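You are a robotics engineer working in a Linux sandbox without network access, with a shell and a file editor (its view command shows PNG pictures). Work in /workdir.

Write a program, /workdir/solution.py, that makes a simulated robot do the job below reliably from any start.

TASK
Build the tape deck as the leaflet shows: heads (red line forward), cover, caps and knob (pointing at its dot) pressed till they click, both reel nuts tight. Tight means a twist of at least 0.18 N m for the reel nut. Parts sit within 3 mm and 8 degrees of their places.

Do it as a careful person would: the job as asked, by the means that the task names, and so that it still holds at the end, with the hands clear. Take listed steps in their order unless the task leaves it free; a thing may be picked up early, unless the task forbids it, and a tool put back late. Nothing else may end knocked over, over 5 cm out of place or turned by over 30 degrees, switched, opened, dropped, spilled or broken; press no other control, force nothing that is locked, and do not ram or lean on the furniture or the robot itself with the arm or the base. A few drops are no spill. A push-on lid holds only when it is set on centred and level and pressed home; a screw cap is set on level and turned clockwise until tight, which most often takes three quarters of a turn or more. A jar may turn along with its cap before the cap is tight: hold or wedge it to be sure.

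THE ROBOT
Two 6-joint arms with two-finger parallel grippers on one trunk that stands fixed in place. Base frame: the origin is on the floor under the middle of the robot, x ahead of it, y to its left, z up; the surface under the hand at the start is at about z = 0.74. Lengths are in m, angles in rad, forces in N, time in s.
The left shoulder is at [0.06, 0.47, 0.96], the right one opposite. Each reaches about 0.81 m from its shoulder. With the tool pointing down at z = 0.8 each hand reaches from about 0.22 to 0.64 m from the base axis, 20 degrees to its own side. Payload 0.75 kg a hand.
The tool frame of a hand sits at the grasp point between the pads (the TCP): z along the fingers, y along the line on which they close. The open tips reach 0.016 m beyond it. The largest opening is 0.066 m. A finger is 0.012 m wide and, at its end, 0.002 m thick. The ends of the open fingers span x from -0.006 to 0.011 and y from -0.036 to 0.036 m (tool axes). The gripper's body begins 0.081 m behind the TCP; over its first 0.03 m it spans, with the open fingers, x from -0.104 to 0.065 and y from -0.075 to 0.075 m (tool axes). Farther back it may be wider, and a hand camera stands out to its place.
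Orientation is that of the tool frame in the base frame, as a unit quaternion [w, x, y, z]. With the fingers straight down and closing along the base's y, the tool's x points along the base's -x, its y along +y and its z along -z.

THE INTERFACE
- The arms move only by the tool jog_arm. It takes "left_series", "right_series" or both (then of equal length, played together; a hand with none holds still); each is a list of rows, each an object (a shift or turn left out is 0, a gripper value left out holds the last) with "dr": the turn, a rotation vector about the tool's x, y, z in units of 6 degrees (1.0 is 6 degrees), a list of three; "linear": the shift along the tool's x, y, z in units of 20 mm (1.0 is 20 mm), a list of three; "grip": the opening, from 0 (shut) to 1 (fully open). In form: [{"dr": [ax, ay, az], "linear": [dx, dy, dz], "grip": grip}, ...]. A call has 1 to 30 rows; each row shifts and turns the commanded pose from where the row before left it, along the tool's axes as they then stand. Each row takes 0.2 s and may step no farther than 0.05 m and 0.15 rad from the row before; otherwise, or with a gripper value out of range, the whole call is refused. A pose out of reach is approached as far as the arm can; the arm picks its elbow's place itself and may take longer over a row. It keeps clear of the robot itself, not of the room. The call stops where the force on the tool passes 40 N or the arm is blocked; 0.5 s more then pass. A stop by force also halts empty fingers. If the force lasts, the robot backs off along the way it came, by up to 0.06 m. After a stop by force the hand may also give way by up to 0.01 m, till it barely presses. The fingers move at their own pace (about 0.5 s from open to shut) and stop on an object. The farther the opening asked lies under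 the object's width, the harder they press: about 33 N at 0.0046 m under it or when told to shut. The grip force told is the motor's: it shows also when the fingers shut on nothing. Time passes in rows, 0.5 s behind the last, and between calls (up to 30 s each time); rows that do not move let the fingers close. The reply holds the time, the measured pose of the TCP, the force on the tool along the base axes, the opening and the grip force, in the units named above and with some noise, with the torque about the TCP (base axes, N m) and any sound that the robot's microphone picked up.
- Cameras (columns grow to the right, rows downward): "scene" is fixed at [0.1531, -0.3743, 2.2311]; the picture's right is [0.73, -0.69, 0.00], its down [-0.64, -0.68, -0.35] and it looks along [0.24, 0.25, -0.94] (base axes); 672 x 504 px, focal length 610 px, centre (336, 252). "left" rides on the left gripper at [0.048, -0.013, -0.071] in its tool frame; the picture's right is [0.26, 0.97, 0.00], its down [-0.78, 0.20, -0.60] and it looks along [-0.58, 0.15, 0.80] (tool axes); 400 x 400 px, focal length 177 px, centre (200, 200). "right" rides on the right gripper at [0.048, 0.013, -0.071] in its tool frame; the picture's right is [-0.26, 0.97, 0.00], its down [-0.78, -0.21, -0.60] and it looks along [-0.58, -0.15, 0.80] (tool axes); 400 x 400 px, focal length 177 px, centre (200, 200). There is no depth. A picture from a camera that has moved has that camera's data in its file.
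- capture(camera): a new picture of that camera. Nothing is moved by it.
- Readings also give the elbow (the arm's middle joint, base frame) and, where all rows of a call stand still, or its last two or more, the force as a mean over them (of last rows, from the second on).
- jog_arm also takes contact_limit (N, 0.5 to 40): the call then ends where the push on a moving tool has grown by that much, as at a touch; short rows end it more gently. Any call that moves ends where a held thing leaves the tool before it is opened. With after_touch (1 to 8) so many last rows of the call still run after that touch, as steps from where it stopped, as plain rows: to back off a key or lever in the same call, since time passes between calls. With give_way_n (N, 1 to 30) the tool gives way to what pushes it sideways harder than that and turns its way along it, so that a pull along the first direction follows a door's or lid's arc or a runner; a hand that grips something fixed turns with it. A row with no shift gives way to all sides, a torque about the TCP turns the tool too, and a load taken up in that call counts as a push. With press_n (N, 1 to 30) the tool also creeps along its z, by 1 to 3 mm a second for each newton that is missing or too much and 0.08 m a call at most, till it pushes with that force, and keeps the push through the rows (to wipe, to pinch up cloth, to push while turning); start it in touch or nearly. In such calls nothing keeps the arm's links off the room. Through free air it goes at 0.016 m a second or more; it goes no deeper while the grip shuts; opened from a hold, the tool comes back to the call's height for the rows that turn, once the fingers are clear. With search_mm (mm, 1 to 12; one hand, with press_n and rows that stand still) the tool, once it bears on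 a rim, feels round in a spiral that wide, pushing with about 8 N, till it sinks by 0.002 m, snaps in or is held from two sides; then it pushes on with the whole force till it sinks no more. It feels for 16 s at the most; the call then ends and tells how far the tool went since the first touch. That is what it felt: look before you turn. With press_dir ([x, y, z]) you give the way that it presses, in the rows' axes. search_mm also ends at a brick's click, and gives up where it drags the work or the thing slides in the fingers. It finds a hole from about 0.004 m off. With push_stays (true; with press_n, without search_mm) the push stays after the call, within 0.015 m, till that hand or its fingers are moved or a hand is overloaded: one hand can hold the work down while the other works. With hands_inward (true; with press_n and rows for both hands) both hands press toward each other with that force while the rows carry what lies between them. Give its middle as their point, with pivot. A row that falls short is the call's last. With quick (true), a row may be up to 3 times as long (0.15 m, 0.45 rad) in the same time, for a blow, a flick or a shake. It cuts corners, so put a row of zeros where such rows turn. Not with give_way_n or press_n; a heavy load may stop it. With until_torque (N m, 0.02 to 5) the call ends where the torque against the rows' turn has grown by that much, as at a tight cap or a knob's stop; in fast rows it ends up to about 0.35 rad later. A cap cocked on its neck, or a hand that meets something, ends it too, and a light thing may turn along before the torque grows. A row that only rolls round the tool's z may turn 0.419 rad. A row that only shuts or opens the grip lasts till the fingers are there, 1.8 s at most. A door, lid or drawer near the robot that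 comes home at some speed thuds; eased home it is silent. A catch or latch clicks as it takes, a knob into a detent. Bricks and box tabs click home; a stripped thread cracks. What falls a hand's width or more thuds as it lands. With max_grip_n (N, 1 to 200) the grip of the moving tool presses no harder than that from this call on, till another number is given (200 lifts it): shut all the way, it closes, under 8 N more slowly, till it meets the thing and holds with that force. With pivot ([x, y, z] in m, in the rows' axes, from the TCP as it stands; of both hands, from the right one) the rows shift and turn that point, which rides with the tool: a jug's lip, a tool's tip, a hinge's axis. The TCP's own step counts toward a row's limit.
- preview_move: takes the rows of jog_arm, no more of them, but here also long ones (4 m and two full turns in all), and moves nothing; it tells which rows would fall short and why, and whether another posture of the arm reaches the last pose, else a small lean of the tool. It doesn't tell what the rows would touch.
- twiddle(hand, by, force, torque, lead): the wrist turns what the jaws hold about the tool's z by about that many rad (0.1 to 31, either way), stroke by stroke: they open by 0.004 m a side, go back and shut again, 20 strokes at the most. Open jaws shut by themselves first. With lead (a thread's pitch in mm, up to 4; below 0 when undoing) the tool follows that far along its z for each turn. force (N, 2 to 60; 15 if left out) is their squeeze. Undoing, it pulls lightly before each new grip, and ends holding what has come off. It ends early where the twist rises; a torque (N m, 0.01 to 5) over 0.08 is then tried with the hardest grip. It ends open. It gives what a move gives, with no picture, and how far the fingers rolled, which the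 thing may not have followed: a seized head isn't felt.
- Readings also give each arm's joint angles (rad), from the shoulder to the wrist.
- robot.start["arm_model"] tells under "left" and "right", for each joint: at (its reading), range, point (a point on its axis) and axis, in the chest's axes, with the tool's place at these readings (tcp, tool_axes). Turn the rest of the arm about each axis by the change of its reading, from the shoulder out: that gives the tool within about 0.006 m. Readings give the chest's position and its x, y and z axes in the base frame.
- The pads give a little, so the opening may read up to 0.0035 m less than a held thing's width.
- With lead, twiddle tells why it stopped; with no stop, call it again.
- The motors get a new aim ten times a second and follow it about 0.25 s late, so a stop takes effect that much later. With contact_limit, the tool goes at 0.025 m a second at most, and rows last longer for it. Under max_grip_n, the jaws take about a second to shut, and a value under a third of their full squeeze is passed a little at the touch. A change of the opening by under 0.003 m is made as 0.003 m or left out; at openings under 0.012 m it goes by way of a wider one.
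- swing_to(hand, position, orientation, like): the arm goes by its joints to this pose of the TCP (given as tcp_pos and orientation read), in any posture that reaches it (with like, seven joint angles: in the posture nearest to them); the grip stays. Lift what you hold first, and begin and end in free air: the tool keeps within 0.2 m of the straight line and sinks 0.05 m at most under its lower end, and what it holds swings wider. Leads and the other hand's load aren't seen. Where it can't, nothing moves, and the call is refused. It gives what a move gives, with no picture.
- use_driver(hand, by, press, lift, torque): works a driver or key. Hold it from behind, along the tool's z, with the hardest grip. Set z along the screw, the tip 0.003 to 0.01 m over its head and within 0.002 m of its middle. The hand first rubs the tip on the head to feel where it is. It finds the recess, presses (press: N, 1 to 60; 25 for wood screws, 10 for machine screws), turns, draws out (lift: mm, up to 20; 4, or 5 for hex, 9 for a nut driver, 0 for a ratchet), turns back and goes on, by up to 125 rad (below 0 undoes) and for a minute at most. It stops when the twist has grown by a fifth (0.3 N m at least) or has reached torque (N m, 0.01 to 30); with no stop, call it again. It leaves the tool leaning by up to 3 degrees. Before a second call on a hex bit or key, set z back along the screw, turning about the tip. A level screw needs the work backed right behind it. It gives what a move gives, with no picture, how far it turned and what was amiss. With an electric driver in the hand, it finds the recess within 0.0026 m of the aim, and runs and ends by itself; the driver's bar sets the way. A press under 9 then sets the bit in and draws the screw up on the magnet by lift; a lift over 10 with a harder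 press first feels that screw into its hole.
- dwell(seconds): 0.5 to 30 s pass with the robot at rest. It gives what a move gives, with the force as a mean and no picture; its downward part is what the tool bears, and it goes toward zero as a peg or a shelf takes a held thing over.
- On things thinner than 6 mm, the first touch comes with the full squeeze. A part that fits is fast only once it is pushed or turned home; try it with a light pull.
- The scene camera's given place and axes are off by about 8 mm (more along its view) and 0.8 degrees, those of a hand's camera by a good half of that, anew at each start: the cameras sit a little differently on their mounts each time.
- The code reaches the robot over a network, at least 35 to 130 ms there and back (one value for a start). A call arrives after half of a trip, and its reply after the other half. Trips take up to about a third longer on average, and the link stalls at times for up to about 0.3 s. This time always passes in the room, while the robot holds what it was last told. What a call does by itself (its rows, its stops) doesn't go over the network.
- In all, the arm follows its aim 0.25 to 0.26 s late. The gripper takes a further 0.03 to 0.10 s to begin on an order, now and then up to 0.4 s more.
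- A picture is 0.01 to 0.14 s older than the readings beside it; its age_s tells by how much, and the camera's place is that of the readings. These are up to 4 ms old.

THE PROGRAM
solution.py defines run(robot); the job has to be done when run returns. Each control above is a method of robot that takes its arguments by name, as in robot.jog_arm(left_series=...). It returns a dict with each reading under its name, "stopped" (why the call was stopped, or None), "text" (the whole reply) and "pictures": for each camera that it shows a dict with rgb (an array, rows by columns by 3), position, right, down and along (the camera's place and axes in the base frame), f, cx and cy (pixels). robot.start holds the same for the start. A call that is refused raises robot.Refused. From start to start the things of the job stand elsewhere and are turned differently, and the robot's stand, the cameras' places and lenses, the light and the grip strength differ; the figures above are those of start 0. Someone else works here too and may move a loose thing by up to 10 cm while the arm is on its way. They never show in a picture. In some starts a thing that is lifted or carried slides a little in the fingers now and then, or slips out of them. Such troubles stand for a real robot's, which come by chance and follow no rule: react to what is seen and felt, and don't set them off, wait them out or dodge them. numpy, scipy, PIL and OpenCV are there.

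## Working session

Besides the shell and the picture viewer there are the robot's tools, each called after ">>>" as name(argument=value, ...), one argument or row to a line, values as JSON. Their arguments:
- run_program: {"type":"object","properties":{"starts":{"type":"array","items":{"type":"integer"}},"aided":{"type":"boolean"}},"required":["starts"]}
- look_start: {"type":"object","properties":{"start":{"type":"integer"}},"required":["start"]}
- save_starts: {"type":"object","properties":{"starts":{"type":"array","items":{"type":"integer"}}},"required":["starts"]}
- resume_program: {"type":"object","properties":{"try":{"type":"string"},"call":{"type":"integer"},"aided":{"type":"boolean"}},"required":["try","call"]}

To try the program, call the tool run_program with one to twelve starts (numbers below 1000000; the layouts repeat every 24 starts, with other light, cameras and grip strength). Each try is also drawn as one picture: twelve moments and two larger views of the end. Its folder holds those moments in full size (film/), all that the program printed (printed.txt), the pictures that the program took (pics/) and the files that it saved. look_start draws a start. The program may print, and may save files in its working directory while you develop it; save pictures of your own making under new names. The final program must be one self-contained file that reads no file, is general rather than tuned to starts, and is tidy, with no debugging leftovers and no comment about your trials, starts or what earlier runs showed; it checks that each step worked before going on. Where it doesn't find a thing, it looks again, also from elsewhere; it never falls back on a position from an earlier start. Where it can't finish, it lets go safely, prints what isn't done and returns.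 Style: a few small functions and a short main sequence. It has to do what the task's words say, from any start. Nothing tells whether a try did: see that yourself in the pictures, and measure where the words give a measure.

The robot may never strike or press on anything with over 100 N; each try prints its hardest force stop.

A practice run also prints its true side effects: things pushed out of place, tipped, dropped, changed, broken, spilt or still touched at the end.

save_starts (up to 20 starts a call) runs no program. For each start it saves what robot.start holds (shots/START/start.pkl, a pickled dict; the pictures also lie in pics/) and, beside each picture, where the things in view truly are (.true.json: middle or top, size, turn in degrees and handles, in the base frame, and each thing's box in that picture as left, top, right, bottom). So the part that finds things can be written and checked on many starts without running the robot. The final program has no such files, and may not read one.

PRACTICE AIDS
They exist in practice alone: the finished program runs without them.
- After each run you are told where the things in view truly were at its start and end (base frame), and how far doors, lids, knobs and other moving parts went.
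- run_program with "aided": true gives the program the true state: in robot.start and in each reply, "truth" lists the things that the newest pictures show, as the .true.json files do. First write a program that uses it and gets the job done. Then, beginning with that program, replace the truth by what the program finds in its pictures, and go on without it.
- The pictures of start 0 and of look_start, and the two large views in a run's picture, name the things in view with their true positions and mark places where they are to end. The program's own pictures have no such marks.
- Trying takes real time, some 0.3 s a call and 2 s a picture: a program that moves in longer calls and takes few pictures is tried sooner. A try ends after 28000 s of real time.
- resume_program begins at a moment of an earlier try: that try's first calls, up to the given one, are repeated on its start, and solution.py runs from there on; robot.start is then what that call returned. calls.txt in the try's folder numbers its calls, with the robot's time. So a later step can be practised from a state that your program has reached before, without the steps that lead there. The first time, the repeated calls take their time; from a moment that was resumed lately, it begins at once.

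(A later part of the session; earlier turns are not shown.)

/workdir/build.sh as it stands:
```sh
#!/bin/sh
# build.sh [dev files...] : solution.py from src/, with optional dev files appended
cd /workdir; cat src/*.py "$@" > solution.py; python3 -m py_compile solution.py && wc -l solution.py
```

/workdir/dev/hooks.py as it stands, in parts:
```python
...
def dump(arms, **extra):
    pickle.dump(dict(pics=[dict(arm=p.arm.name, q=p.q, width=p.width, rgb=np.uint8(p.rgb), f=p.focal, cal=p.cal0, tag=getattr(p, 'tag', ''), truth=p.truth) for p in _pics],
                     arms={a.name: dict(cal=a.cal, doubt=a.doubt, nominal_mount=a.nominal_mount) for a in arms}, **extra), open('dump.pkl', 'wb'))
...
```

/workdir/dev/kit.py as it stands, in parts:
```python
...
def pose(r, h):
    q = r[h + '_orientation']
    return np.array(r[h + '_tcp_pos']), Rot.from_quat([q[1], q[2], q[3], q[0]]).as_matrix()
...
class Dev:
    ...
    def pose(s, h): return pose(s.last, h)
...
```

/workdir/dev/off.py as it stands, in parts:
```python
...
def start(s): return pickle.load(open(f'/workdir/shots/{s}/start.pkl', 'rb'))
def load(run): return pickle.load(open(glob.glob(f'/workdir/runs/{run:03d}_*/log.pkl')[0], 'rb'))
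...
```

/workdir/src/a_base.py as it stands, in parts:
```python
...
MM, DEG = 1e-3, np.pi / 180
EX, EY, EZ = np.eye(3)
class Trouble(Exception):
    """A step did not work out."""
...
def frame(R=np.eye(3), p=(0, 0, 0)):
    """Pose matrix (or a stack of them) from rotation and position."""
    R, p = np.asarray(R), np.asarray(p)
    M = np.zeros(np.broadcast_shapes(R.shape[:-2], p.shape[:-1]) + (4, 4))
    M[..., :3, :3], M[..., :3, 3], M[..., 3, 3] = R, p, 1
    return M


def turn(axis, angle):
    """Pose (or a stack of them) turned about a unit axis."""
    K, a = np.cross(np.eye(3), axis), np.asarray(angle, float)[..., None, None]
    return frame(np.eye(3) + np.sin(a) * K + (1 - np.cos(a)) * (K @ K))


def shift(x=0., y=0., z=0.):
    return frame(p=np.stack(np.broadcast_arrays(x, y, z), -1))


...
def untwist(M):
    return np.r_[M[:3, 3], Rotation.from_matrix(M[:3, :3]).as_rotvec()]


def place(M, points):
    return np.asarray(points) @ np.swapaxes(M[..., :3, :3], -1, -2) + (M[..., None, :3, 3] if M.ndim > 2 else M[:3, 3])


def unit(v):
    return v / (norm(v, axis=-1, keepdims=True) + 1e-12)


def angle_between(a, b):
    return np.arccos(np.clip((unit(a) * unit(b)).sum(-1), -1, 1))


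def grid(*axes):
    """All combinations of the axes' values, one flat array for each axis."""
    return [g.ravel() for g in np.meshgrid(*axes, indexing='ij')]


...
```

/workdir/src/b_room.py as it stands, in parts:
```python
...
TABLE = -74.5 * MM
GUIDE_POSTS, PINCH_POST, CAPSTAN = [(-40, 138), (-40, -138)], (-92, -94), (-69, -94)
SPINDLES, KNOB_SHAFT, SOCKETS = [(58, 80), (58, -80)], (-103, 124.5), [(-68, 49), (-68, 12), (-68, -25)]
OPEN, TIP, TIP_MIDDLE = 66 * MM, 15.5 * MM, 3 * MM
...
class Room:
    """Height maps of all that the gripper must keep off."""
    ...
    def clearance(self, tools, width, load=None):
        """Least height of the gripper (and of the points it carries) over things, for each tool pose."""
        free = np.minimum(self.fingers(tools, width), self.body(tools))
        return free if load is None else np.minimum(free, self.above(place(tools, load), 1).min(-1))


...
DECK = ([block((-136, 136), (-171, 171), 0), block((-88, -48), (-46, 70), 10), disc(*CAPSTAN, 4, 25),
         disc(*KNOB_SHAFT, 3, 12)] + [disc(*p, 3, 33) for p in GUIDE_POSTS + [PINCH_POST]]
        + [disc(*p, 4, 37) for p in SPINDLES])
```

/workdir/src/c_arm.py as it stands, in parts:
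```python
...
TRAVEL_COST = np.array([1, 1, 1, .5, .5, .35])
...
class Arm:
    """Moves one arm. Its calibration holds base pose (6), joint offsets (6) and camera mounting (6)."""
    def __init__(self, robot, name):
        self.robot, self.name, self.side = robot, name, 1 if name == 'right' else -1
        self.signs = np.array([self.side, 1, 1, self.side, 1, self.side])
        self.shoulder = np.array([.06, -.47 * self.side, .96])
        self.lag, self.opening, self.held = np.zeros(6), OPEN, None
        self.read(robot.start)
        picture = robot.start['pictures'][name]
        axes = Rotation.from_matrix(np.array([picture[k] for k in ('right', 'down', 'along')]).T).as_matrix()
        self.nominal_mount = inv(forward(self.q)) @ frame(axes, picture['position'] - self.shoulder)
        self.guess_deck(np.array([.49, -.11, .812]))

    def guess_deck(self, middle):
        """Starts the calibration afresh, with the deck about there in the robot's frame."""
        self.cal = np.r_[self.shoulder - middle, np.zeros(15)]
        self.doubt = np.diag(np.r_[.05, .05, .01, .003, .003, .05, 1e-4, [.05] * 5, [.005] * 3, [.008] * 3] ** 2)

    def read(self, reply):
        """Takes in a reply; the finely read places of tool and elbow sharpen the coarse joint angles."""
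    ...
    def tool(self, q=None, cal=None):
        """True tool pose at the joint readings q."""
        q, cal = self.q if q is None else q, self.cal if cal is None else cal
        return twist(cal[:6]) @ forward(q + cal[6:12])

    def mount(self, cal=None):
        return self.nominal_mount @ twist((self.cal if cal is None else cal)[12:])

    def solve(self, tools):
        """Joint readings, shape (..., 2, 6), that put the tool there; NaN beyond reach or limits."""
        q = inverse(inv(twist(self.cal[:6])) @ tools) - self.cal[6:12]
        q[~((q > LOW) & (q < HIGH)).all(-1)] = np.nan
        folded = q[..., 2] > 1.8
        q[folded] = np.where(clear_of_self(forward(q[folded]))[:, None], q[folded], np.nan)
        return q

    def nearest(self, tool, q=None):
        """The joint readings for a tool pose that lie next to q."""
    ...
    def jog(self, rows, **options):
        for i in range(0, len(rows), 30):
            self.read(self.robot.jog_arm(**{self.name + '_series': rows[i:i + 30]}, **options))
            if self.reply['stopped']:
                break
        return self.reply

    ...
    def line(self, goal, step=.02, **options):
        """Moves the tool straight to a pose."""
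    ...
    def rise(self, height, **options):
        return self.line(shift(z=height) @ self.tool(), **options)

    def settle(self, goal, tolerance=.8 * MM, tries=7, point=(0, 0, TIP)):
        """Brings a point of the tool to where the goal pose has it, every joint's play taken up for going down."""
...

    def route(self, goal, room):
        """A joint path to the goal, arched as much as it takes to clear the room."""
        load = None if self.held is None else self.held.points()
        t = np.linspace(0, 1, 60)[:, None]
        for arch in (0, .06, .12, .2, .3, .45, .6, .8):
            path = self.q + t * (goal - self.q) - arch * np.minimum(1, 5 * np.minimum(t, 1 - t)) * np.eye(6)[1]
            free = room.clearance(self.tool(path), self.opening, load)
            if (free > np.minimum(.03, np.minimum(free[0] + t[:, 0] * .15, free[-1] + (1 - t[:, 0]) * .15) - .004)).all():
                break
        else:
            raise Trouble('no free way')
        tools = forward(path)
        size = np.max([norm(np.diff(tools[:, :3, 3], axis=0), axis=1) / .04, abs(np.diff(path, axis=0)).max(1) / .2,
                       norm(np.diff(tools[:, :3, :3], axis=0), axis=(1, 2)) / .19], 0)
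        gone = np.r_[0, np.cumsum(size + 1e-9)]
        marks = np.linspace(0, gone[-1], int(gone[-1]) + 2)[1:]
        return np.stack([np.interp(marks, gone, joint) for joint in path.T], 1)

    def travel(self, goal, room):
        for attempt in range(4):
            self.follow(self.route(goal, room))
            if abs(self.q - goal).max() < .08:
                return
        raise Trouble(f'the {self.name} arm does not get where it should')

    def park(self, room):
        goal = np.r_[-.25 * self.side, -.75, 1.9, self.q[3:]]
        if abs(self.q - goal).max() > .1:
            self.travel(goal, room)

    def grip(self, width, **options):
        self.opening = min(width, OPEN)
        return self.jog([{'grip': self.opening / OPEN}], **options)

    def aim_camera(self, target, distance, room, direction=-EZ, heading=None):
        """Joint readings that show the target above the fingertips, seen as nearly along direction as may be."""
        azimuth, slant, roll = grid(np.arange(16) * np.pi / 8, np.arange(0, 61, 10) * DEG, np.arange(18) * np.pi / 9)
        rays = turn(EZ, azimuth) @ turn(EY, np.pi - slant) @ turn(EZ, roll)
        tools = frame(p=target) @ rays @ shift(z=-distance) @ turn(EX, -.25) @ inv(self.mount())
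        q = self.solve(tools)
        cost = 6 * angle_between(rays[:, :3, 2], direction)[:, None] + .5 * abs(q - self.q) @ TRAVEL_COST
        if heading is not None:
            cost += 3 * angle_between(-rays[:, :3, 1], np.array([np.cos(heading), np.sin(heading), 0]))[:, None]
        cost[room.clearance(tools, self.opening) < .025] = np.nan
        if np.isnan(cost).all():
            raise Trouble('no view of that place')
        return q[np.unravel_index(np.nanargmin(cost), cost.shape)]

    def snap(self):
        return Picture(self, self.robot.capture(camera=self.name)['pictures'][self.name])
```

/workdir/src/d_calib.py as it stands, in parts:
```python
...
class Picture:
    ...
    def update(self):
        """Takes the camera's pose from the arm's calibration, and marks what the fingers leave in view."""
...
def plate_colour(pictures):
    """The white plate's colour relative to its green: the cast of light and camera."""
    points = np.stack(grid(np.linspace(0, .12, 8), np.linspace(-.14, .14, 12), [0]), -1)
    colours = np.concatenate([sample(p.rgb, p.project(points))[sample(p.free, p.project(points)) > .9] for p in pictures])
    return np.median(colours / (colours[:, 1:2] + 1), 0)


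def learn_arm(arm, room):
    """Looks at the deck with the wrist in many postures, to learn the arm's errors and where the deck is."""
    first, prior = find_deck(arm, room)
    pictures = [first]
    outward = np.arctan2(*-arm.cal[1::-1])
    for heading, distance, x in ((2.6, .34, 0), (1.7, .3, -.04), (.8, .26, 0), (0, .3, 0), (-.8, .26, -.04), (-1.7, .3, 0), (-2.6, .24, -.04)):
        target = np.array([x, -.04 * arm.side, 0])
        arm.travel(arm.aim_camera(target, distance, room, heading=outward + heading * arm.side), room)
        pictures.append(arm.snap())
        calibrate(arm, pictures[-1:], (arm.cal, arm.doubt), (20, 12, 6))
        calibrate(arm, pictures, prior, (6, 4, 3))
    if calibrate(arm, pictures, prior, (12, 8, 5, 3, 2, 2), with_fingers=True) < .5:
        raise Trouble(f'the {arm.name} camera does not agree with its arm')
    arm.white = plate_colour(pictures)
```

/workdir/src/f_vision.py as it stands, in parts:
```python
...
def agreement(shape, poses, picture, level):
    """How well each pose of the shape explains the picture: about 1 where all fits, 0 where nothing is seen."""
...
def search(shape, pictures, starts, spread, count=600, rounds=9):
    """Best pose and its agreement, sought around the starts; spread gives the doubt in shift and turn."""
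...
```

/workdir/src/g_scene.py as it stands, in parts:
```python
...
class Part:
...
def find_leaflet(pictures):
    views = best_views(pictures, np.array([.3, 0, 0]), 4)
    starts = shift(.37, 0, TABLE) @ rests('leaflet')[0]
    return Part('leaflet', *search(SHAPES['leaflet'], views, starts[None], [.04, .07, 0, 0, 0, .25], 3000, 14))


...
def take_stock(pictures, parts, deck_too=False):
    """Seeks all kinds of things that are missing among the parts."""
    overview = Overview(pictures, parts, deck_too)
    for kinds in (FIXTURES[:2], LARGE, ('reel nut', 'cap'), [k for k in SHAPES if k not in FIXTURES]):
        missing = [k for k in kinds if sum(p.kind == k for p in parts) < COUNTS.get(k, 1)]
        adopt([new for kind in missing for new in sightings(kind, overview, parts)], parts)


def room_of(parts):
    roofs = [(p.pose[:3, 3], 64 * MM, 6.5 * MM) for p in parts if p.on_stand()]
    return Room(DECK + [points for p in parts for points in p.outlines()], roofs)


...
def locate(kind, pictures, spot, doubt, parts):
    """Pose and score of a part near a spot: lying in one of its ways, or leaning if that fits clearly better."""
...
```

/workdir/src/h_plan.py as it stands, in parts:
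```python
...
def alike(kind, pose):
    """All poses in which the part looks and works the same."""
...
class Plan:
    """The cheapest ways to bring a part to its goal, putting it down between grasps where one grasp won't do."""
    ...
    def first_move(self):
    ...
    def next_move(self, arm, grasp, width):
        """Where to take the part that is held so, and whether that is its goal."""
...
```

View /tmp/m.png

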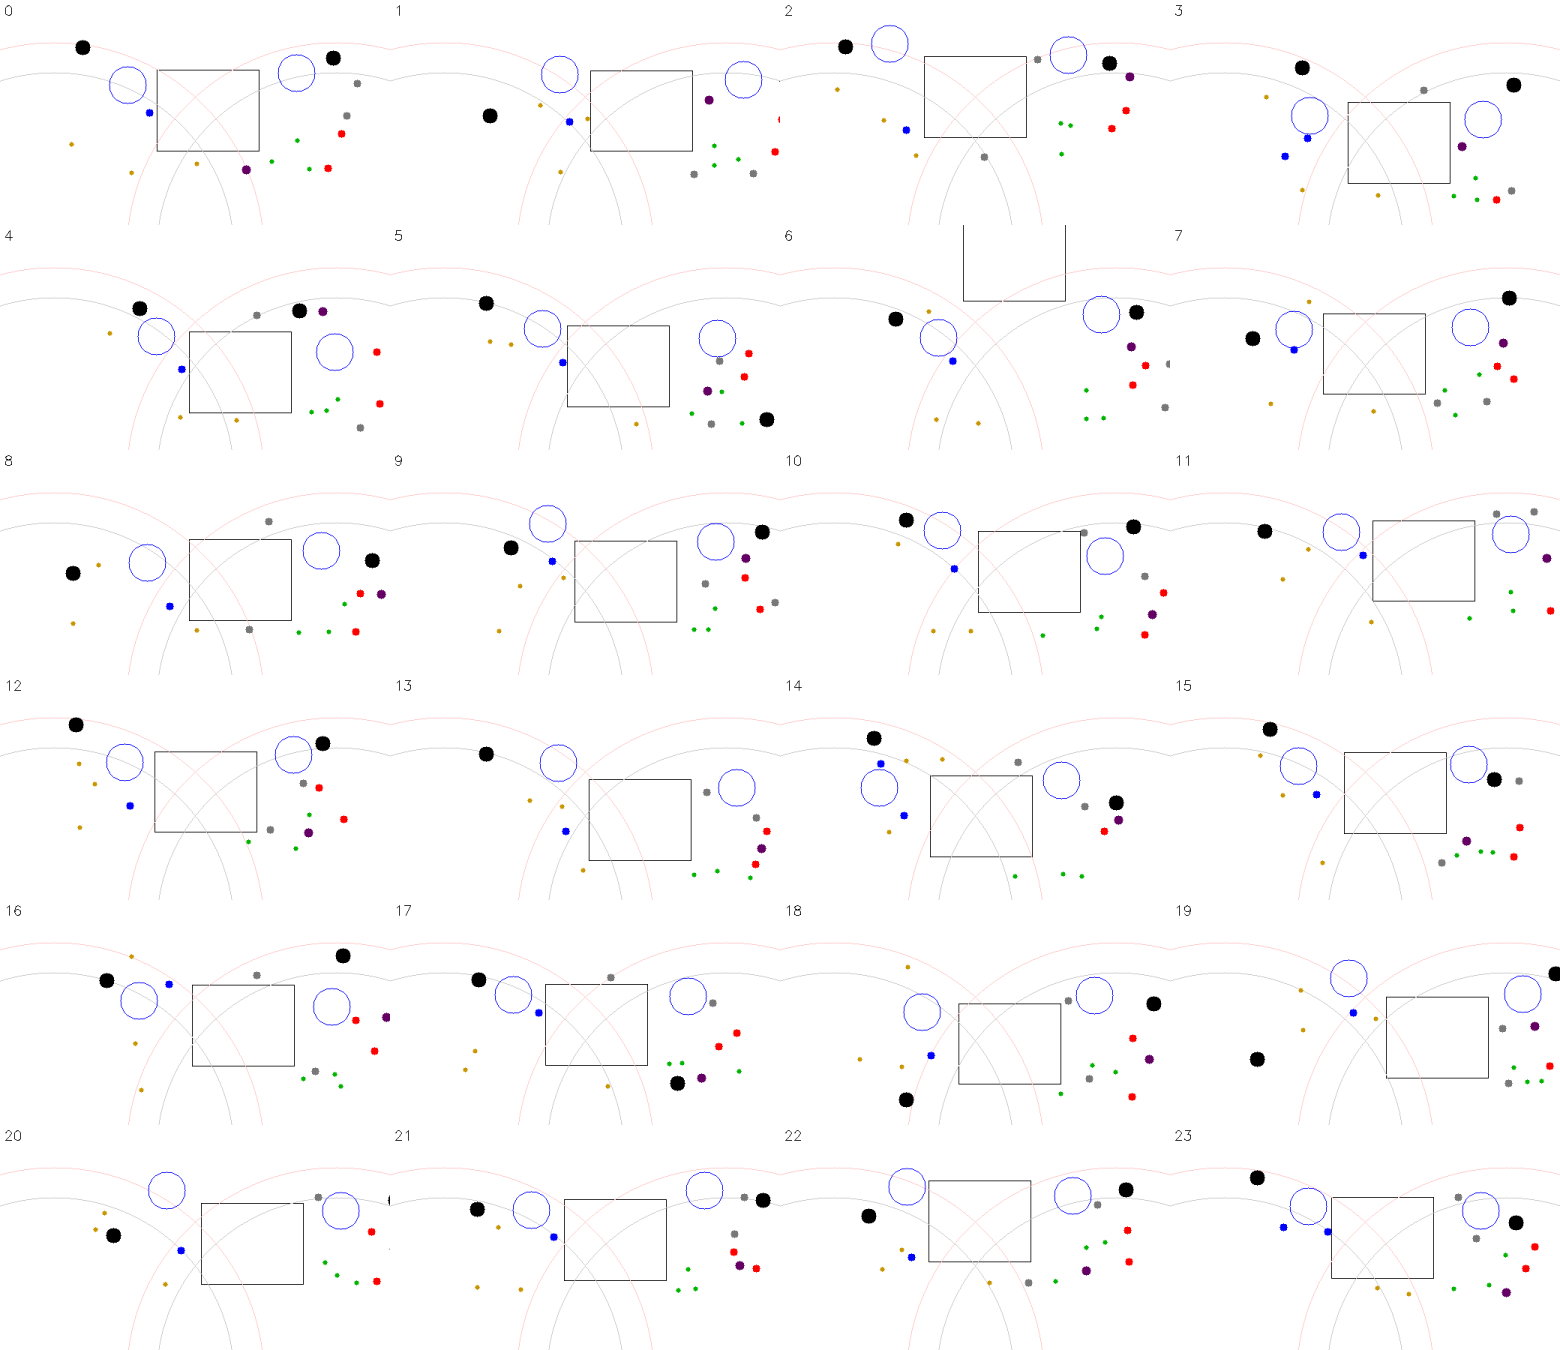

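```bash
cd /workdir && ls runs/014_start24/pics | head -8; ls runs/014_start24/pics | wc -l; cat runs/014_start24/pics/$(ls runs/014_start24/pics | grep json | sed -n 8p) | cut -c1-400; head -5 runs/014_start24/calls.txt; du -sh runs; df -h /workdir | tail -1; python3 - <<'E'
import pickle
D=pickle.load(open('/workdir/runs/014_start24/dump.pkl','rb')); print(len(D['pics']))
s=pickle.load(open('/workdir/shots/0/start.pkl','rb')); print(s.keys()); print(s['text'][:1500])
E
```

```text
000_left.json
000_left.png
000_right.json
000_right.png
000_scene.json
000_scene.png
004_right.json
004_right.png
138
{"position": [0.5208, -0.091, 1.1165], "right": [0.6862, -0.7271, 0.024], "down": [-0.7041, -0.6556, 0.2727], "along": [-0.1825, -0.2041, -0.9618], "f": 176.6, "cx": 200.0, "cy": 200.0, "age_s": 0.024}
1 2.6 s jog_arm
2 5.7 s jog_arm
3 5.7 s capture
4 9.6 s jog_arm
5 9.7 s capture
746M	runs
/dev/vda        252G  2.2G   79G   3% /
66
dict_keys(['stopped', 'text', 'clock', 'left_tcp_pos', 'left_orientation', 'left_force', 'left_ft_torque', 'left_gripper_width', 'left_grip_force', 'left_joint angles', 'left_elbow', 'right_tcp_pos', 'right_orientation', 'right_force', 'right_ft_torque', 'right_gripper_width', 'right_grip_force', 'right_joint angles', 'right_elbow', 'chest position', 'chest axes', 'pictures', 'arm_model'])
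clock: 0.0
left_tcp_pos: [0.3848, 0.264, 1.067]
left_orientation: [-0.009, 0.002, 1.0, 0.005]
left_force: [-0.6, -0.9, 0.2]
left_ft_torque: [0.0, 0.0, -0.04]
left_gripper_width: 0.0659
left_grip_force: 0.1
left_joint angles: [0.565, 0.099, 0.0, 1.422, 0.0, 1.641, 0.56]
left_elbow: [0.1349, 0.4219, 1.253]
right_tcp_pos: [0.3489, -0.0382, 0.9819]
right_orientation: [-0.007, -0.003, 1.0, -0.011]
right_force: [-0.1, -0.5, 0.1]
right_ft_torque: [-0.03, -0.02, 0.03]
right_gripper_width: 0.0659
right_grip_force: 0.1
right_joint angles: [0.981, 0.63, 0.0, 0.894, 0.0, 1.644, 0.974]
right_elbow: [0.1849, -0.283, 1.1671]
chest position: [0.0002, -0.0001, 0.96]
chest axes: [[1.0, -0.0002, 0.0], [0.0002, 1.0, 0.0], [0.0, 0.0, 1.0]]
```

```bash
cd /workdir && python3 - <<'E'
import re
s=open('src/c_arm.py').read()
s=s.replace("self.lag, self.opening, self.held = np.zeros(6), OPEN, None","self.lag, self.opening, self.load = np.zeros(6), OPEN, None")
s=s.replace("""        load = None if self.held is None else self.held.points()
""","")
s=s.replace("free = room.clearance(self.tool(path), self.opening, load)","free = room.clearance(self.tool(path), self.opening, self.load)")
s=s.replace("""    def route(self, goal, room):""","""    def press(self, force, rows=2, **options):
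        \"\"\"Pushes straight down with a force; returns whether something clicked.\"\"\"
        down = -self.tool()[2, :3]
        return 'click' in self.jog([{}] * rows, press_n=force, press_dir=down.tolist(), **options)['text']

    def route(self, goal, room):""")
old=s[s.index("        azimuth, slant, roll = grid("):s.index("    def snap(self):")]
new='''        azimuth, slant, roll, extra = grid(np.arange(16) * np.pi / 8, np.arange(0, 61, 10) * DEG, np.arange(18) * np.pi / 9, [0, .04, .1])
        rays = turn(EZ, azimuth) @ turn(EY, np.pi - slant) @ turn(EZ, roll)
        tools = frame(p=target) @ rays @ shift(z=-distance - extra) @ turn(EX, -.25) @ inv(self.mount())
        q = self.solve(tools)
        cost = (6 * angle_between(rays[:, :3, 2], direction) + 30 * extra)[:, None] + .5 * abs(q - self.q) @ TRAVEL_COST
        if heading is not None:
            cost += 3 * angle_between(-rays[:, :3, 1], np.array([np.cos(heading), np.sin(heading), 0]))[:, None]
        order = np.argsort(cost.ravel())[:np.isfinite(cost).sum()]
        for batch in np.array_split(order, 12):
            free = batch[room.clearance(tools[batch // 2], self.opening) > .025]
            if len(free):
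                return q.reshape(-1, 6)[free[0]]
        raise Trouble('no view of that place')

'''
s=s.replace(old,new)
open('src/c_arm.py','w').write(s)
s=open('src/d_calib.py').read()
s=s.replace("    arm.white = plate_colour(pictures)\n","    arm.white = plate_colour(pictures)\n    return pictures\n")
open('src/d_calib.py','w').write(s)
E
cat > src/i_steps.py <<'E'


# ---------------------------------------------------------------- the leaflet's steps

class Step:
    """A kind of part, the place of its middle, how far it slides into that place (mm), and the push it needs."""

    def __init__(self, kind, spot, height, slide, force):
        self.kind, self.goal, self.slide, self.force = kind, shift(*spot, height) * np.c_[np.ones((4, 3)), [MM, MM, MM, 1]], slide * MM, force


POSTS = GUIDE_POSTS + [PINCH_POST]
STEPS = ([Step(kind, socket, 20, 8, 20) for kind, socket in zip(('erase head', 'record head', 'play head'), SOCKETS)]
         + [Step('cover', SOCKETS[1], 17.5, 30, 20), Step('knob', KNOB_SHAFT, 10, 10.5, 20)]
         + [Step('spacer', post, 5, 33, 4) for post in POSTS]
         + [Step(kind, post, 17, 23, 4) for kind, post in zip(('guide roller', 'guide roller', 'pinch roller'), POSTS)]
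         + [Step('cap', post, 30.5, 9, 20) for post in POSTS]
         + [Step('reel table', spindle, 8, 37, 4) for spindle in SPINDLES]
         + [Step(kind, spindle, 22, 21, 4) for kind, spindle in zip(('full reel', 'empty reel'), SPINDLES)]
         + [Step('reel nut', spindle, 37, 9, 4) for spindle in SPINDLES])
E
cat > src/j_job.py <<'E'


# ---------------------------------------------------------------- doing the job

SURVEY = [(.15, .1, .33), (-.19, .06, .28), (-.14, .28, .27), (-.12, .48, .27), (.02, .38, .27), (.16, .46, .27), (.14, .26, .27)]


def in_hand(picture):
    """The picture with the tool's frame in place of the deck's."""
    picture.camera = picture.arm.mount()
    picture.view = inv(picture.camera)
    return picture


class Job:
    def __init__(self, robot):
        self.arms, self.parts = (Arm(robot, 'left'), Arm(robot, 'right')), []

    def room(self, without=None):
        return room_of([p for p in self.parts if p is not without])

    def use(self, arm, room):
        """Gets the other arm out of this one's way."""
        self.arms[arm is self.arms[0]].park(room)

    def look(self, arm, target, distance, room, direction=-EZ):
        self.use(arm, room)
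        arm.grip(OPEN)
        arm.travel(arm.aim_camera(target, distance, room, direction), room)
        return arm.snap()

    def survey(self):
        """Calibrates both arms at the deck and finds the things around it."""
        (left, right), room = self.arms, Room(DECK + UNSEEN)
        of_deck, of_table = [], []
        for arm in (right, left):
            self.use(arm, room)
            of_deck += learn_arm(arm, room)
            if arm is right:
                left.guess_deck(right.shoulder - right.cal[:3])
            of_table += [self.look(arm, np.array([x, -y * arm.side, TABLE]), distance, room) for x, y, distance in SURVEY]
        self.parts.append(find_leaflet(of_deck + of_table))
        take_stock(of_table, self.parts)

    def nearest_arm(self, spot):
        return min(self.arms, key=lambda arm: norm(arm.cal[:3] - spot))

    def inspect(self, part):
        """Looks at a part from close by, to learn just how it lies."""
        spot, room = part.pose[:3, 3], self.room()
        arm = self.nearest_arm(spot)
        outward = unit((spot - arm.cal[:3]) * [1, 1, 0])
        sides = (.9, -.9, 2.6) if part.kind.endswith('head') else (.9,)
        directions = [-EZ + .8 * place(turn(EZ, side * arm.side), outward) for side in sides] + [-EZ]
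        pictures = [self.look(arm, spot, .14 + .3 * part.shape.scale, room, direction) for direction in directions]
        part.pose, part.score = locate(part.kind, pictures, spot, 4 * MM, self.parts)

    def pick(self, part, move):
        """Grasps and lifts the part; returns the tool's pose in the part's frame."""
        arm, room = move.arm, self.room()
        self.use(arm, room)
        arm.grip(OPEN)
        arm.travel(arm.nearest(move.tool(HOVER), move.q), room)
        spin = 0 if len(alike(part.kind, part.pose)) > 2 and abs(part.pose[2, 2]) > .9 else .04
        part.pose, part.score = search(part.shape, [arm.snap()], move.pose[None], [2 * MM, 2 * MM, 0, 0, 0, spin])
        say('hover', part.kind, 'score %.2f' % part.score, 'moved', untwist(part.pose @ inv(move.pose))[3:], (part.pose - move.pose)[:3, 3] * 1e3)
        if part.score < SURE:
            raise Trouble(f'the {part.kind} is not where it was')
        move.pose = part.pose
        arm.grip(move.opening)
        clear = place(part.pose, part.shape.hull)[:, 2].max() + 2 * MM - place(move.tool(), [TIP_MIDDLE, 0, TIP])[2]
        arm.line(move.tool(clear))
        arm.settle(move.tool(clear))
        arm.line(move.tool(), step=.005)
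        say('at grasp, miss in tool', untwist(inv(move.tool()) @ arm.tool()) * 1e3)
        arm.grip(0)
        say('gripped', arm.width * 1e3, 'of', move.width * 1e3, 'miss in tool', untwist(inv(move.tool()) @ arm.tool()) * 1e3)
        inside = inv(move.grasp)
        inside[[0, 2], 3] = place(inv(arm.tool()), part.pose[:3, 3])[[0, 2]]
        arm.opening = move.width
        arm.line(frame(p=HOVER * move.way) @ arm.tool())
        if not -5 * MM < arm.width - move.width < 2 * MM:
            raise Trouble(f'the {part.kind} is not in the fingers')
        arm.load = place(inside, part.shape.hull)
        picture = in_hand(arm.snap())
        seen, score = search(part.shape, [picture], inside[None], [1.5 * MM, .3 * MM, 1.5 * MM, 0, .08, 0])
        say('in hand score %.2f' % score, 'was %.2f' % agreement(part.shape, inside[None], picture, 2)[0], 'shift', (seen - inside)[:3, 3] * 1e3, 'turn', untwist(seen @ inv(inside))[3:] / DEG)
        note(kind=part.kind, inside=inside, seen=seen)
        return inv(inside)

    def bring(self, part, move, height):
        """Carries the part to that height over the move's place."""
        arm = move.arm
        arm.travel(arm.nearest(move.tool(max(HOVER, height + .02)), move.q), self.room(part))
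        arm.line(move.tool(height))
        point = place(inv(move.tool()), move.pose[:3, 3] - EZ * part.shape.size[2] / 2)
        ok = arm.settle(move.tool(height), point=point)
        say('brought', ok, (arm.tool() @ inv(move.grasp) - move.pose)[:3, 3] * 1e3)
        arm.snap()

    def let_go(self, part, move):
        arm = move.arm
        part.pose, arm.load = arm.tool() @ inv(move.grasp), None
        arm.grip(move.opening)
        arm.rise(HOVER)

    def set_down(self, part, move):
        self.bring(part, move, 4 * MM)
        move.arm.line(move.tool(-1 * MM), step=.005)
        say('set down', (move.arm.tool() @ inv(move.grasp) - move.pose)[:3, 3] * 1e3)
        self.let_go(part, move)

    def insert(self, part, move, step):
        arm = move.arm
        move.pose[:3, 3] = step.goal[:3, 3]
        self.bring(part, move, step.slide + 3 * MM)
        off = lambda: (arm.tool() @ inv(move.grasp) - move.pose)[:3, 3] * 1e3
        click = arm.press(step.force, search_mm=4)
        say('searched', click, off(), arm.reply['stopped'])
        arm.snap()
        click = arm.press(step.force, 10)
        say('pressed', click, off(), arm.reply['stopped'])
        arm.snap()
        self.let_go(part, move)
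        part.pose, part.fitted = step.goal, True

    def do(self, step):
        part = min((p for p in self.parts if p.kind == step.kind and not p.fitted), key=lambda p: norm(p.pose[:3, 3] - step.goal[:3, 3]))
        while not part.fitted:
            self.inspect(part)
            say('inspected', part.kind, part.pose[:3, 3] * 1e3, 'up', part.pose[2, :3], 'score %.2f' % part.score)
            plan = Plan(self.arms, part, step.goal, self.room(part))
            move = plan.first_move()
            say('move', move.arm.name, 'tool z', move.tool()[:3, 2], 'x', move.tool()[:3, 0], 'cost %.1f' % move.cost)
            grasp = self.pick(part, move)
            move, final = plan.next_move(move.arm, grasp, move.width)
            say('next', final, move.pose[:3, 3] * 1e3, 'up', move.pose[2, :3], 'tool z', move.tool()[:3, 2], 'cost %.1f' % move.cost)
            if final:
                self.insert(part, move, step)
            else:
                self.set_down(part, move)
        picture = self.look(move.arm, step.goal[:3, 3], .15, self.room(), np.array([.6, 0, -1]))
E
cat > dev/hooks.py <<'E'


# ==== development hooks
import pickle, time, sys, glob, os, traceback
np.set_printoptions(precision=2, suppress=True, linewidth=220)
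_log = open('dev.txt', 'w'); _calls = open('jog.txt', 'w'); _meta = open('meta.pkl', 'wb'); _state = dict(n=0, clock=0, truth=None)
def say(*a): print('%4d %5.0f' % (_state['n'], _state['clock']), *a, file=_log, flush=True)
def note(**k): pickle.dump(dict(k, n=_state['n']), _meta); _meta.flush()
class Proxy:
    def __init__(self, robot): self.robot, self.start, self.Refused = robot, robot.start, robot.Refused
    def __getattr__(self, name):
        def call(**k):
            r = getattr(self.robot, name)(**k); _state['n'] += 1; _state['clock'] = r.get('clock', _state['clock']); _state['truth'] = r.get('truth'); return r
        return call
_snap = Arm.snap
def _snap2(self):
    p = _snap(self); p.n = _state['n']
    note(pic=True, arm=self.name, q=p.q, width=p.width, f=p.focal, cal=self.cal, mount=self.nominal_mount, white=getattr(self, 'white', None), by=sys._getframe(1).f_code.co_name + '<' + sys._getframe(2).f_code.co_name, truth=_state['truth'])
    return p
Arm.snap = _snap2
_jog = Arm.jog
def _jog2(self, rows, **o):
    r = _jog(self, rows, **o); o = {k: v for k, v in o.items() if k not in ('press_dir', 'pivot')}
    print(_state['n'], r['clock'], self.name[0], sys._getframe(1).f_code.co_name, len(rows), o or '', r['stopped'] or '', 'q', np.round(self.q * 1e3).astype(int), 'tip', place(self.tool(), [TIP_MIDDLE, 0, TIP]) * 1e3, 'w %.1f' % (self.width * 1e3), 'F', r[self.name + '_force'], 'T', r[self.name + '_ft_torque'], 'G', r[self.name + '_grip_force'],
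          '|', ' / '.join(l for l in r['text'].split('\n') if not l.startswith(('left_', 'right_', 'chest', 'clock'))), file=_calls, flush=True)
    return r
Arm.jog = _jog2
def _signature(robot): return hash(robot.start['pictures']['scene']['rgb'][::9, ::9].astype(int).sum().item())
def save(job, name):
    pickle.dump(dict(sig=_state.get('sig'), n=_state['n'], arms=[{k: v for k, v in a.__dict__.items() if k in ('cal', 'doubt', 'nominal_mount', 'white', 'lag', 'opening', 'load', 'q', 'width')} for a in job.arms],
                     parts=[{k: v for k, v in p.__dict__.items() if k != 'shape'} for p in job.parts]), open(name, 'wb'))
def load(job, D, moving=False):
    for a, d in zip(job.arms, D['arms']): a.__dict__.update({k: v for k, v in d.items() if moving or k in ('cal', 'doubt', 'nominal_mount', 'white')})
    job.parts = []
    for d in D['parts']: p = Part(d['kind'], d['pose'], d['score']); p.__dict__.update(d); job.parts.append(p)
def begin(robot):
    """A job after its survey, from an earlier run of this start if there is one."""
    _state['sig'] = _signature(robot); job = Job(Proxy(robot))
    for f in sorted(glob.glob('/workdir/runs/*/stock.pkl'))[::-1]:
        D = pickle.load(open(f, 'rb'))
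        if D['sig'] == _state['sig']:
            load(job, D); say('loaded', f)
            for a in job.arms: a.park(job.room())
            return job
    job.survey(); save(job, 'stock.pkl'); return job
E
cat > dev/exp4.py <<'E'
def run(robot):
    job = begin(robot)
    for i in [0, 1, 2, 3, 4, 5, 8, 11, 14]:
        say('==== STEP', i, STEPS[i].kind)
        try: job.do(STEPS[i])
        except Exception as e:
            say('TROUBLE', repr(e), '' if isinstance(e, Trouble) else traceback.format_exc())
            for a in job.arms:
                if a.opening < OPEN: a.grip(OPEN); a.load = None
E
./build.sh dev/hooks.py dev/exp4.py
```

```text
1345 solution.py
```

>>> run_program(
  starts=[24,30],
)

```text
start 24: the program ran to its end; ended at 882 s after 490 calls; force stops 0; side effects: none; picture: runs/017_start24/film.png
truly, at the start (base frame, m): reel table middle [0.741, 0.374, 0.748], turned -113.0 degrees; full reel middle [0.616, 0.223, 0.782], turned -111.0 degrees; reel table middle [0.706, -0.46, 0.748], turned 24.0 degrees; empty reel middle [0.657, -0.338, 0.782], turned -74.0 degrees; roller spacer middle [0.42, 0.411, 0.745], turned 127.0 degrees; guide roller middle [0.515, -0.505, 0.747], turned 16.0 degrees; roller spacer middle [0.323, 0.211, 0.745], turned 29.0 degrees; guide roller middle [0.621, -0.542, 0.747], turned 34.0 degrees; roller spacer middle [0.354, -0.005, 0.745], turned -122.0 degrees; pinch roller middle [0.335, -0.172, 0.747], turned 154.0 degrees; reel nut middle [0.34, -0.444, 0.749], turned 143.0 degrees; reel nut middle [0.455, -0.489, 0.749], turned -178.0 degrees; roller cap middle [0.362, -0.257, 0.746], turned -94.0 degrees; roller cap middle [0.431, -0.342, 0.758], turned 74.0 degrees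; roller cap middle [0.336, -0.38, 0.746], turned -114.0 degrees; erase head middle [0.523, 0.152, 0.75], turned -35.0 degrees
truly, at the end (base frame, m): reel table middle [0.583, 0.03, 0.823], turned -173.0 degrees; full reel middle [0.616, 0.223, 0.782], turned -111.0 degrees; reel table middle [0.706, -0.46, 0.748], turned 24.0 degrees; empty reel middle [0.657, -0.338, 0.782], turned -74.0 degrees; roller spacer middle [0.42, 0.411, 0.745], turned 127.0 degrees; guide roller middle [0.485, 0.088, 0.832], turned 19.0 degrees; roller spacer middle [0.323, 0.211, 0.745], turned 29.0 degrees; guide roller middle [0.621, -0.542, 0.747], turned 34.0 degrees; pinch roller middle [0.335, -0.172, 0.747], turned 154.0 degrees; reel nut middle [0.34, -0.444, 0.749], turned 143.0 degrees; reel nut middle [0.455, -0.489, 0.749], turned -178.0 degrees; roller cap middle [0.485, 0.088, 0.847], turned -18.0 degrees; roller cap middle [0.431, -0.342, 0.758], turned 74.0 degrees; roller cap middle [0.336, -0.38, 0.746], turned -114.0 degrees; record head middle [0.457, -0.038, 0.831], turned -90.0 degrees; play head middle [0.457, -0.075, 0.833], turned -90.0 degrees

start 30: the program ran to its end; ended at 798 s after 465 calls; force stops 0; side effects: none; picture: runs/017_start30/film.png
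truly, at the start (base frame, m): reel table middle [0.586, 0.264, 0.748], turned -108.0 degrees; full reel middle [0.525, 0.122, 0.782], turned -98.0 degrees; reel table middle [0.61, -0.538, 0.748], turned 72.0 degrees; empty reel middle [0.601, -0.42, 0.782], turned -91.0 degrees; roller spacer middle [0.612, 0.155, 0.745], turned -79.0 degrees; guide roller middle [0.291, -0.633, 0.747], turned -21.0 degrees; roller spacer middle [0.239, -0.011, 0.745], turned -28.0 degrees; guide roller middle [0.436, -0.648, 0.747], turned 40.0 degrees; roller spacer middle [0.251, 0.128, 0.745], turned 159.0 degrees; pinch roller middle [0.493, -0.521, 0.747], turned -166.0 degrees; reel nut middle [0.366, -0.527, 0.761], turned -9.0 degrees; reel nut middle [0.432, -0.569, 0.749], turned 49.0 degrees; roller cap middle [0.349, -0.372, 0.758], turned 173.0 degrees; roller cap middle [0.257, -0.43, 0.746], turned -161.0 degrees; roller cap middle [0.253, -0.37, 0.746], turned -6.0 degrees; erase head middle [0.446, 0.075, 0.75], turned 180.0 degrees
truly, at the end (base frame, m): reel table middle [0.483, -0.07, 0.823], turned -94.0 degrees; full reel middle [0.525, 0.122, 0.782], turned -98.0 degrees; reel table middle [0.61, -0.538, 0.748], turned 72.0 degrees; empty reel middle [0.601, -0.42, 0.782], turned -91.0 degrees; roller spacer middle [0.612, 0.155, 0.745], turned -79.0 degrees; guide roller middle [0.385, -0.012, 0.822], turned -160.0 degrees; roller spacer middle [0.239, -0.011, 0.745], turned -28.0 degrees; guide roller middle [0.436, -0.648, 0.747], turned 40.0 degrees; roller spacer middle [0.251, 0.128, 0.745], turned 159.0 degrees; pinch roller middle [0.493, -0.521, 0.747], turned -166.0 degrees; reel nut middle [0.366, -0.527, 0.761], turned -9.0 degrees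; reel nut middle [0.432, -0.569, 0.749], turned 49.0 degrees; roller cap middle [0.385, -0.012, 0.847], turned 94.0 degrees; roller cap middle [0.257, -0.43, 0.746], turned -161.0 degrees; roller cap middle [0.253, -0.37, 0.746], turned -6.0 degrees; erase head middle [0.357, -0.101, 0.831], turned -90.0 degrees
```

```bash
cd /workdir && cut -c1-210 runs/017_start24/dev.txt
```

```text
  80   116 ==== STEP 0 erase head
  92   140 inspected erase head [ -5.36 203.76 -64.5 ] up [ 0. -1.  0.] score 1.27
  92   140 TROUBLE Trouble('no way to grasp the erase head') 
  92   140 ==== STEP 1 record head
 104   166 inspected record head [ 49.92 429.34 -64.5 ] up [ 0. -1.  0.] score 1.22
 104   166 move left tool z [-0.12  0.13 -0.98] x [-0.68  0.72  0.17] cost 5.7
 107   174 hover record head score 1.52 moved [ 0.   -0.    0.01] [0.11 0.24 0.  ]
 117   189 at grasp, miss in tool [ 0.26 -0.97 -0.14  0.54 -0.68  1.84]
 118   190 gripped 20.7 of 22.000000000000004 miss in tool [ 0.32 -0.73  0.46 -5.53  4.69  7.15]
 120   191 in hand score 1.00 was 0.98 shift [ 0.47 -0.01 -0.59] turn [-0.   -0.05 -0.  ]
 120   191 next False [-199.33  -30.    -64.5 ] up [ 0. -1.  0.] tool z [ 0.15 -0.09 -0.98] cost 5.6
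 125   203 brought True [ 0.3  -0.01  5.09]
 127   204 set down [ 0.31 -1.43  1.07]
 145   237 inspected record head [-198.91  -31.88  -64.5 ] up [ 0. -1.  0.] score 1.07
 145   237 move right tool z [ 0.67 -0.38 -0.64] x [-0.56  0.32 -0.77] cost 2.4
 148   244 hover record head score 0.70 moved [ 0.   -0.   -0.05] [0.06 0.05 0.  ]
 153   251 at grasp, miss in tool [ 0.1   1.04  0.56 -0.58 -0.52  0.69]
 154   252 gripped 20.7 of 22.000000000000004 miss in tool [ 0.31  1.61  0.84 -0.58 -1.54  1.45]
 156   254 in hand score 0.65 was 0.42 shift [0.21 0.38 0.28] turn [ 0.    2.33 -0.  ]
 156   254 next True [-68.  12.  20.] up [0. 0. 1.] tool z [ 0.    0.64 -0.77] cost 0.6
 160   262 brought True [ 0.05 -0.46 10.81]
 162   277 searched False [ 0.24 -0.02  0.39] stopped in row 2 (right hand): it sank and bears again, or is held from two sides; the commanded pose is now the measured one
 164   280 pressed False [ 0.75  1.17 -0.19] None
 170   287 ==== STEP 2 play head
 184   314 inspected play head [ 16.9  371.12 -64.5 ] up [ 0. -1.  0.] score 1.64
 184   314 move left tool z [ 0.04  0.17 -0.98] x [0.21 0.96 0.17] cost 5.1
 187   323 hover play head score 1.96 moved [ 0.   -0.   -0.01] [-0.38 -0.24  0.  ]
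 197   338 at grasp, miss in tool [ 0.16 -1.75  1.36 10.38  1.47  0.93]
 198   339 gripped 20.7 of 22.000000000000004 miss in tool [-0.11 -1.16  1.49  7.03  2.78  2.04]
 200   340 in hand score 1.08 was 0.81 shift [ 0.53 -0.23  0.67] turn [ 0.   -0.93 -0.  ]
 200   340 next False [-199.33  -30.    -63.  ] up [ 0. -1.  0.] tool z [ 0.11 -0.13 -0.98] cost 5.5
 207   354 brought True [-0.06  0.34  4.74]
 209   356 set down [ 0.23 -0.46  0.37]
 226   388 inspected play head [-199.04  -30.87  -64.5 ] up [ 0. -1.  0.] score 1.47
 226   388 move right tool z [ 0.42 -0.49 -0.77] x [-0.5   0.58 -0.64] cost 2.0
 230   398 hover play head score 1.99 moved [-0.  0. -0.] [0.96 0.02 0.  ]
 238   410 at grasp, miss in tool [-1.13 -1.05  1.16  0.75 -2.57 -1.4 ]
 239   411 gripped 20.7 of 22.000000000000004 miss in tool [-0.97 -0.21  1.37  2.31 -5.52 -0.05]
 241   412 in hand score 0.87 was 0.73 shift [-1.24  0.54  1.57] turn [ 0.   -3.16 -0.  ]
 241   412 next True [-68.  -25.   21.5] up [0. 0. 1.] tool z [ 0.    0.77 -0.64] cost 1.4
 247   425 brought True [ 0.26  0.57 11.58]
 249   434 searched False [ 0.31 -0.35  1.  ] stopped in row 2 (right hand): it sank and bears again, or is held from two sides; the commanded pose is now the measured one
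 251   437 pressed False [ 0.65 -0.4   0.88] None
 257   444 ==== STEP 3 cover
 264   456 inspected cover [ 67.8  529.34 -57.  ] up [0. 0. 1.] score 1.46
 264   456 move left tool z [ 0.49 -0.09 -0.87] x [ 0.85 -0.15  0.5 ] cost 1.5
 268   468 hover cover score 1.68 moved [0. 0. 0.] [-0.26  0.19  0.  ]
 278   484 at grasp, miss in tool [-1.88  0.81  1.2  -1.49 -3.44 -8.33]
 279   485 gripped 39.1 of 48.00000000000003 miss in tool [-2.42  2.42  1.67 -4.78 -5.63 -6.87]
 280   487 TROUBLE Trouble('the cover is not in the fingers') 
 281   488 ==== STEP 4 knob
 288   501 inspected knob [-132.86  209.59  -54.  ] up [0. 0. 1.] score 1.35
 288   501 move left tool z [-0.04  0.12 -0.99] x [-0.3   0.94  0.13] cost 0.2
 291   507 hover knob score 1.50 moved [ 0.    0.   -0.01] [0.39 0.13 0.  ]
 301   522 at grasp, miss in tool [ 0.59 -0.35  0.62  2.98  3.36  1.22]
 302   523 gripped 24.1 of 25.0 miss in tool [ 0.73 -0.2   1.01  2.61  5.22 -0.02]
 304   525 in hand score 0.95 was 0.86 shift [ 1.61 -0.03 -2.12] turn [-0.   -6.38  0.  ]
 304   525 next True [-103.   124.5   10. ] up [0. 0. 1.] tool z [ 0.13 -0.03 -0.99] cost 0.1
 312   540 brought True [ 0.02  0.49 12.86]
 314   552 searched False [ 0.16  0.8  -0.33] stopped in row 2 (left hand): it sank and bears again, or is held from two sides; the commanded pose is now the measured one
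 316   555 pressed False [ 1.    0.18 -0.88] None
 322   565 ==== STEP 5 spacer
 330   582 inspected spacer [-171.     44.78  -69.07] up [0.14 0.08 0.99] score 1.18
 330   582 move left tool z [ 0.17  0.03 -0.99] x [ 0.88 -0.46  0.14] cost 1.2
 339   606 hover spacer score 1.32 moved [ 0. -0.  0.] [-0.1   0.57  0.  ]
 349   620 at grasp, miss in tool [-1.17 -1.03  1.77  3.5  -4.75  5.24]
 350   621 gripped 15.0 of 16.3 miss in tool [-0.62 -1.54  1.19  7.93 -1.72  2.32]
 352   623 in hand score 0.43 was 0.16 shift [-0.61  0.47  2.49] turn [0.   8.31 0.  ]
 352   623 next True [-40. 138.   5.] up [0. 0. 1.] tool z [-0.13 -0.22 -0.97] cost 0.1
 362   644 brought False [ 0.41 -0.28 37.11]
 364   662 searched False [0.82 0.83 4.62] stopped in row 2 (left hand): it sank and bears again, or is held from two sides; the commanded pose is now the measured one
 366   664 pressed False [0.92 0.64 1.78] None
 372   672 ==== STEP 8 guide roller
 379   685 inspected guide roller [ -10.42 -454.93  -67.5 ] up [0. 0. 1.] score 1.26
 379   685 move right tool z [ 0.56  0.24 -0.79] x [0.73 0.31 0.61] cost 1.7
 383   696 hover guide roller score 1.39 moved [ 0.  0. -0.] [-0.17  0.15  0.  ]
 391   708 at grasp, miss in tool [ 0.96  0.18 -0.8   1.6  -1.31  6.01]
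 392   709 gripped 24.5 of 26.6 miss in tool [ 2.3   1.05 -0.87 -2.77  5.35  2.78]
 394   711 in hand score 0.73 was 0.21 shift [ 0.75 -0.    1.57] turn [0.   0.05 0.  ]
 394   711 next True [-40. 138.  17.] up [0. 0. 1.] tool z [ 0.47  0.39 -0.79] cost 1.0
 403   733 brought True [-0.6   0.24 26.63]
 405   742 searched False [-0.27 -0.58 -0.52] stopped in row 2 (right hand): it sank and bears again, or is held from two sides; the commanded pose is now the measured one
 407   744 pressed False [ 1.55  0.76 -0.47] None
 413   751 ==== STEP 11 cap
 419   762 inspected cap [-162.77 -206.44  -68.  ] up [0. 0. 1.] score 1.26
 419   762 move right tool z [ 0.44 -0.42 -0.79] x [ 0.58 -0.55  0.61] cost 1.8
 422   770 hover cap score 1.33 moved [0. 0. 0.] [ 0.03 -0.13  0.  ]
 428   778 at grasp, miss in tool [ 0.61  0.96  0.3   0.1  -3.22  3.14]
 429   780 gripped 15.0 of 15.6 miss in tool [ 0.64  0.45  0.64 -0.89 -5.51  6.26]
 431   781 in hand score 0.78 was 0.58 shift [-0.28 -0.57  2.95] turn [0.   9.09 0.  ]
 431   781 next True [-40.  138.   30.5] up [0. 0. 1.] tool z [ 0.47  0.39 -0.79] cost 1.1
 438   796 brought True [ 0.4  -0.07 12.97]
 440   800 searched False [0.9  0.08 0.75] stopped in row 2 (right hand): it sank and bears again, or is held from two sides; the commanded pose is now the measured one
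 442   802 pressed False [ 4.02  3.03 -1.04] None
 448   809 ==== STEP 14 reel table
 457   826 inspected reel table [215.82 423.94 -66.5 ] up [0. 0. 1.] score 1.15
 457   826 move left tool z [ 0.61 -0.   -0.79] x [ 0.79 -0.    0.61] cost 1.8
 460   829 hover reel table score 1.09 moved [ 0.  0. -0.] [-0.21 -0.25  0.  ]
 470   844 at grasp, miss in tool [-0.21  0.23  0.25 -0.38 -1.18 -0.01]
 471   845 gripped 44.900000000000006 of 49.3 miss in tool [ 0.62  1.79  0.69 -0.33  3.89 -0.29]
 473   847 in hand score 0.85 was 0.74 shift [-0.26  0.    1.06] turn [0.   5.32 0.  ]
 473   847 next True [58. 80.  8.] up [0. 0. 1.] tool z [ 0.3  -0.53 -0.79] cost 0.5
 480   864 brought True [-0.01  0.37 39.57]
 482   872 searched False [0.26 0.06 0.69] stopped in row 2 (left hand): it sank and bears again, or is held from two sides; the commanded pose is now the measured one
 484   875 pressed False [ 0.64 -0.05  0.68] None
```

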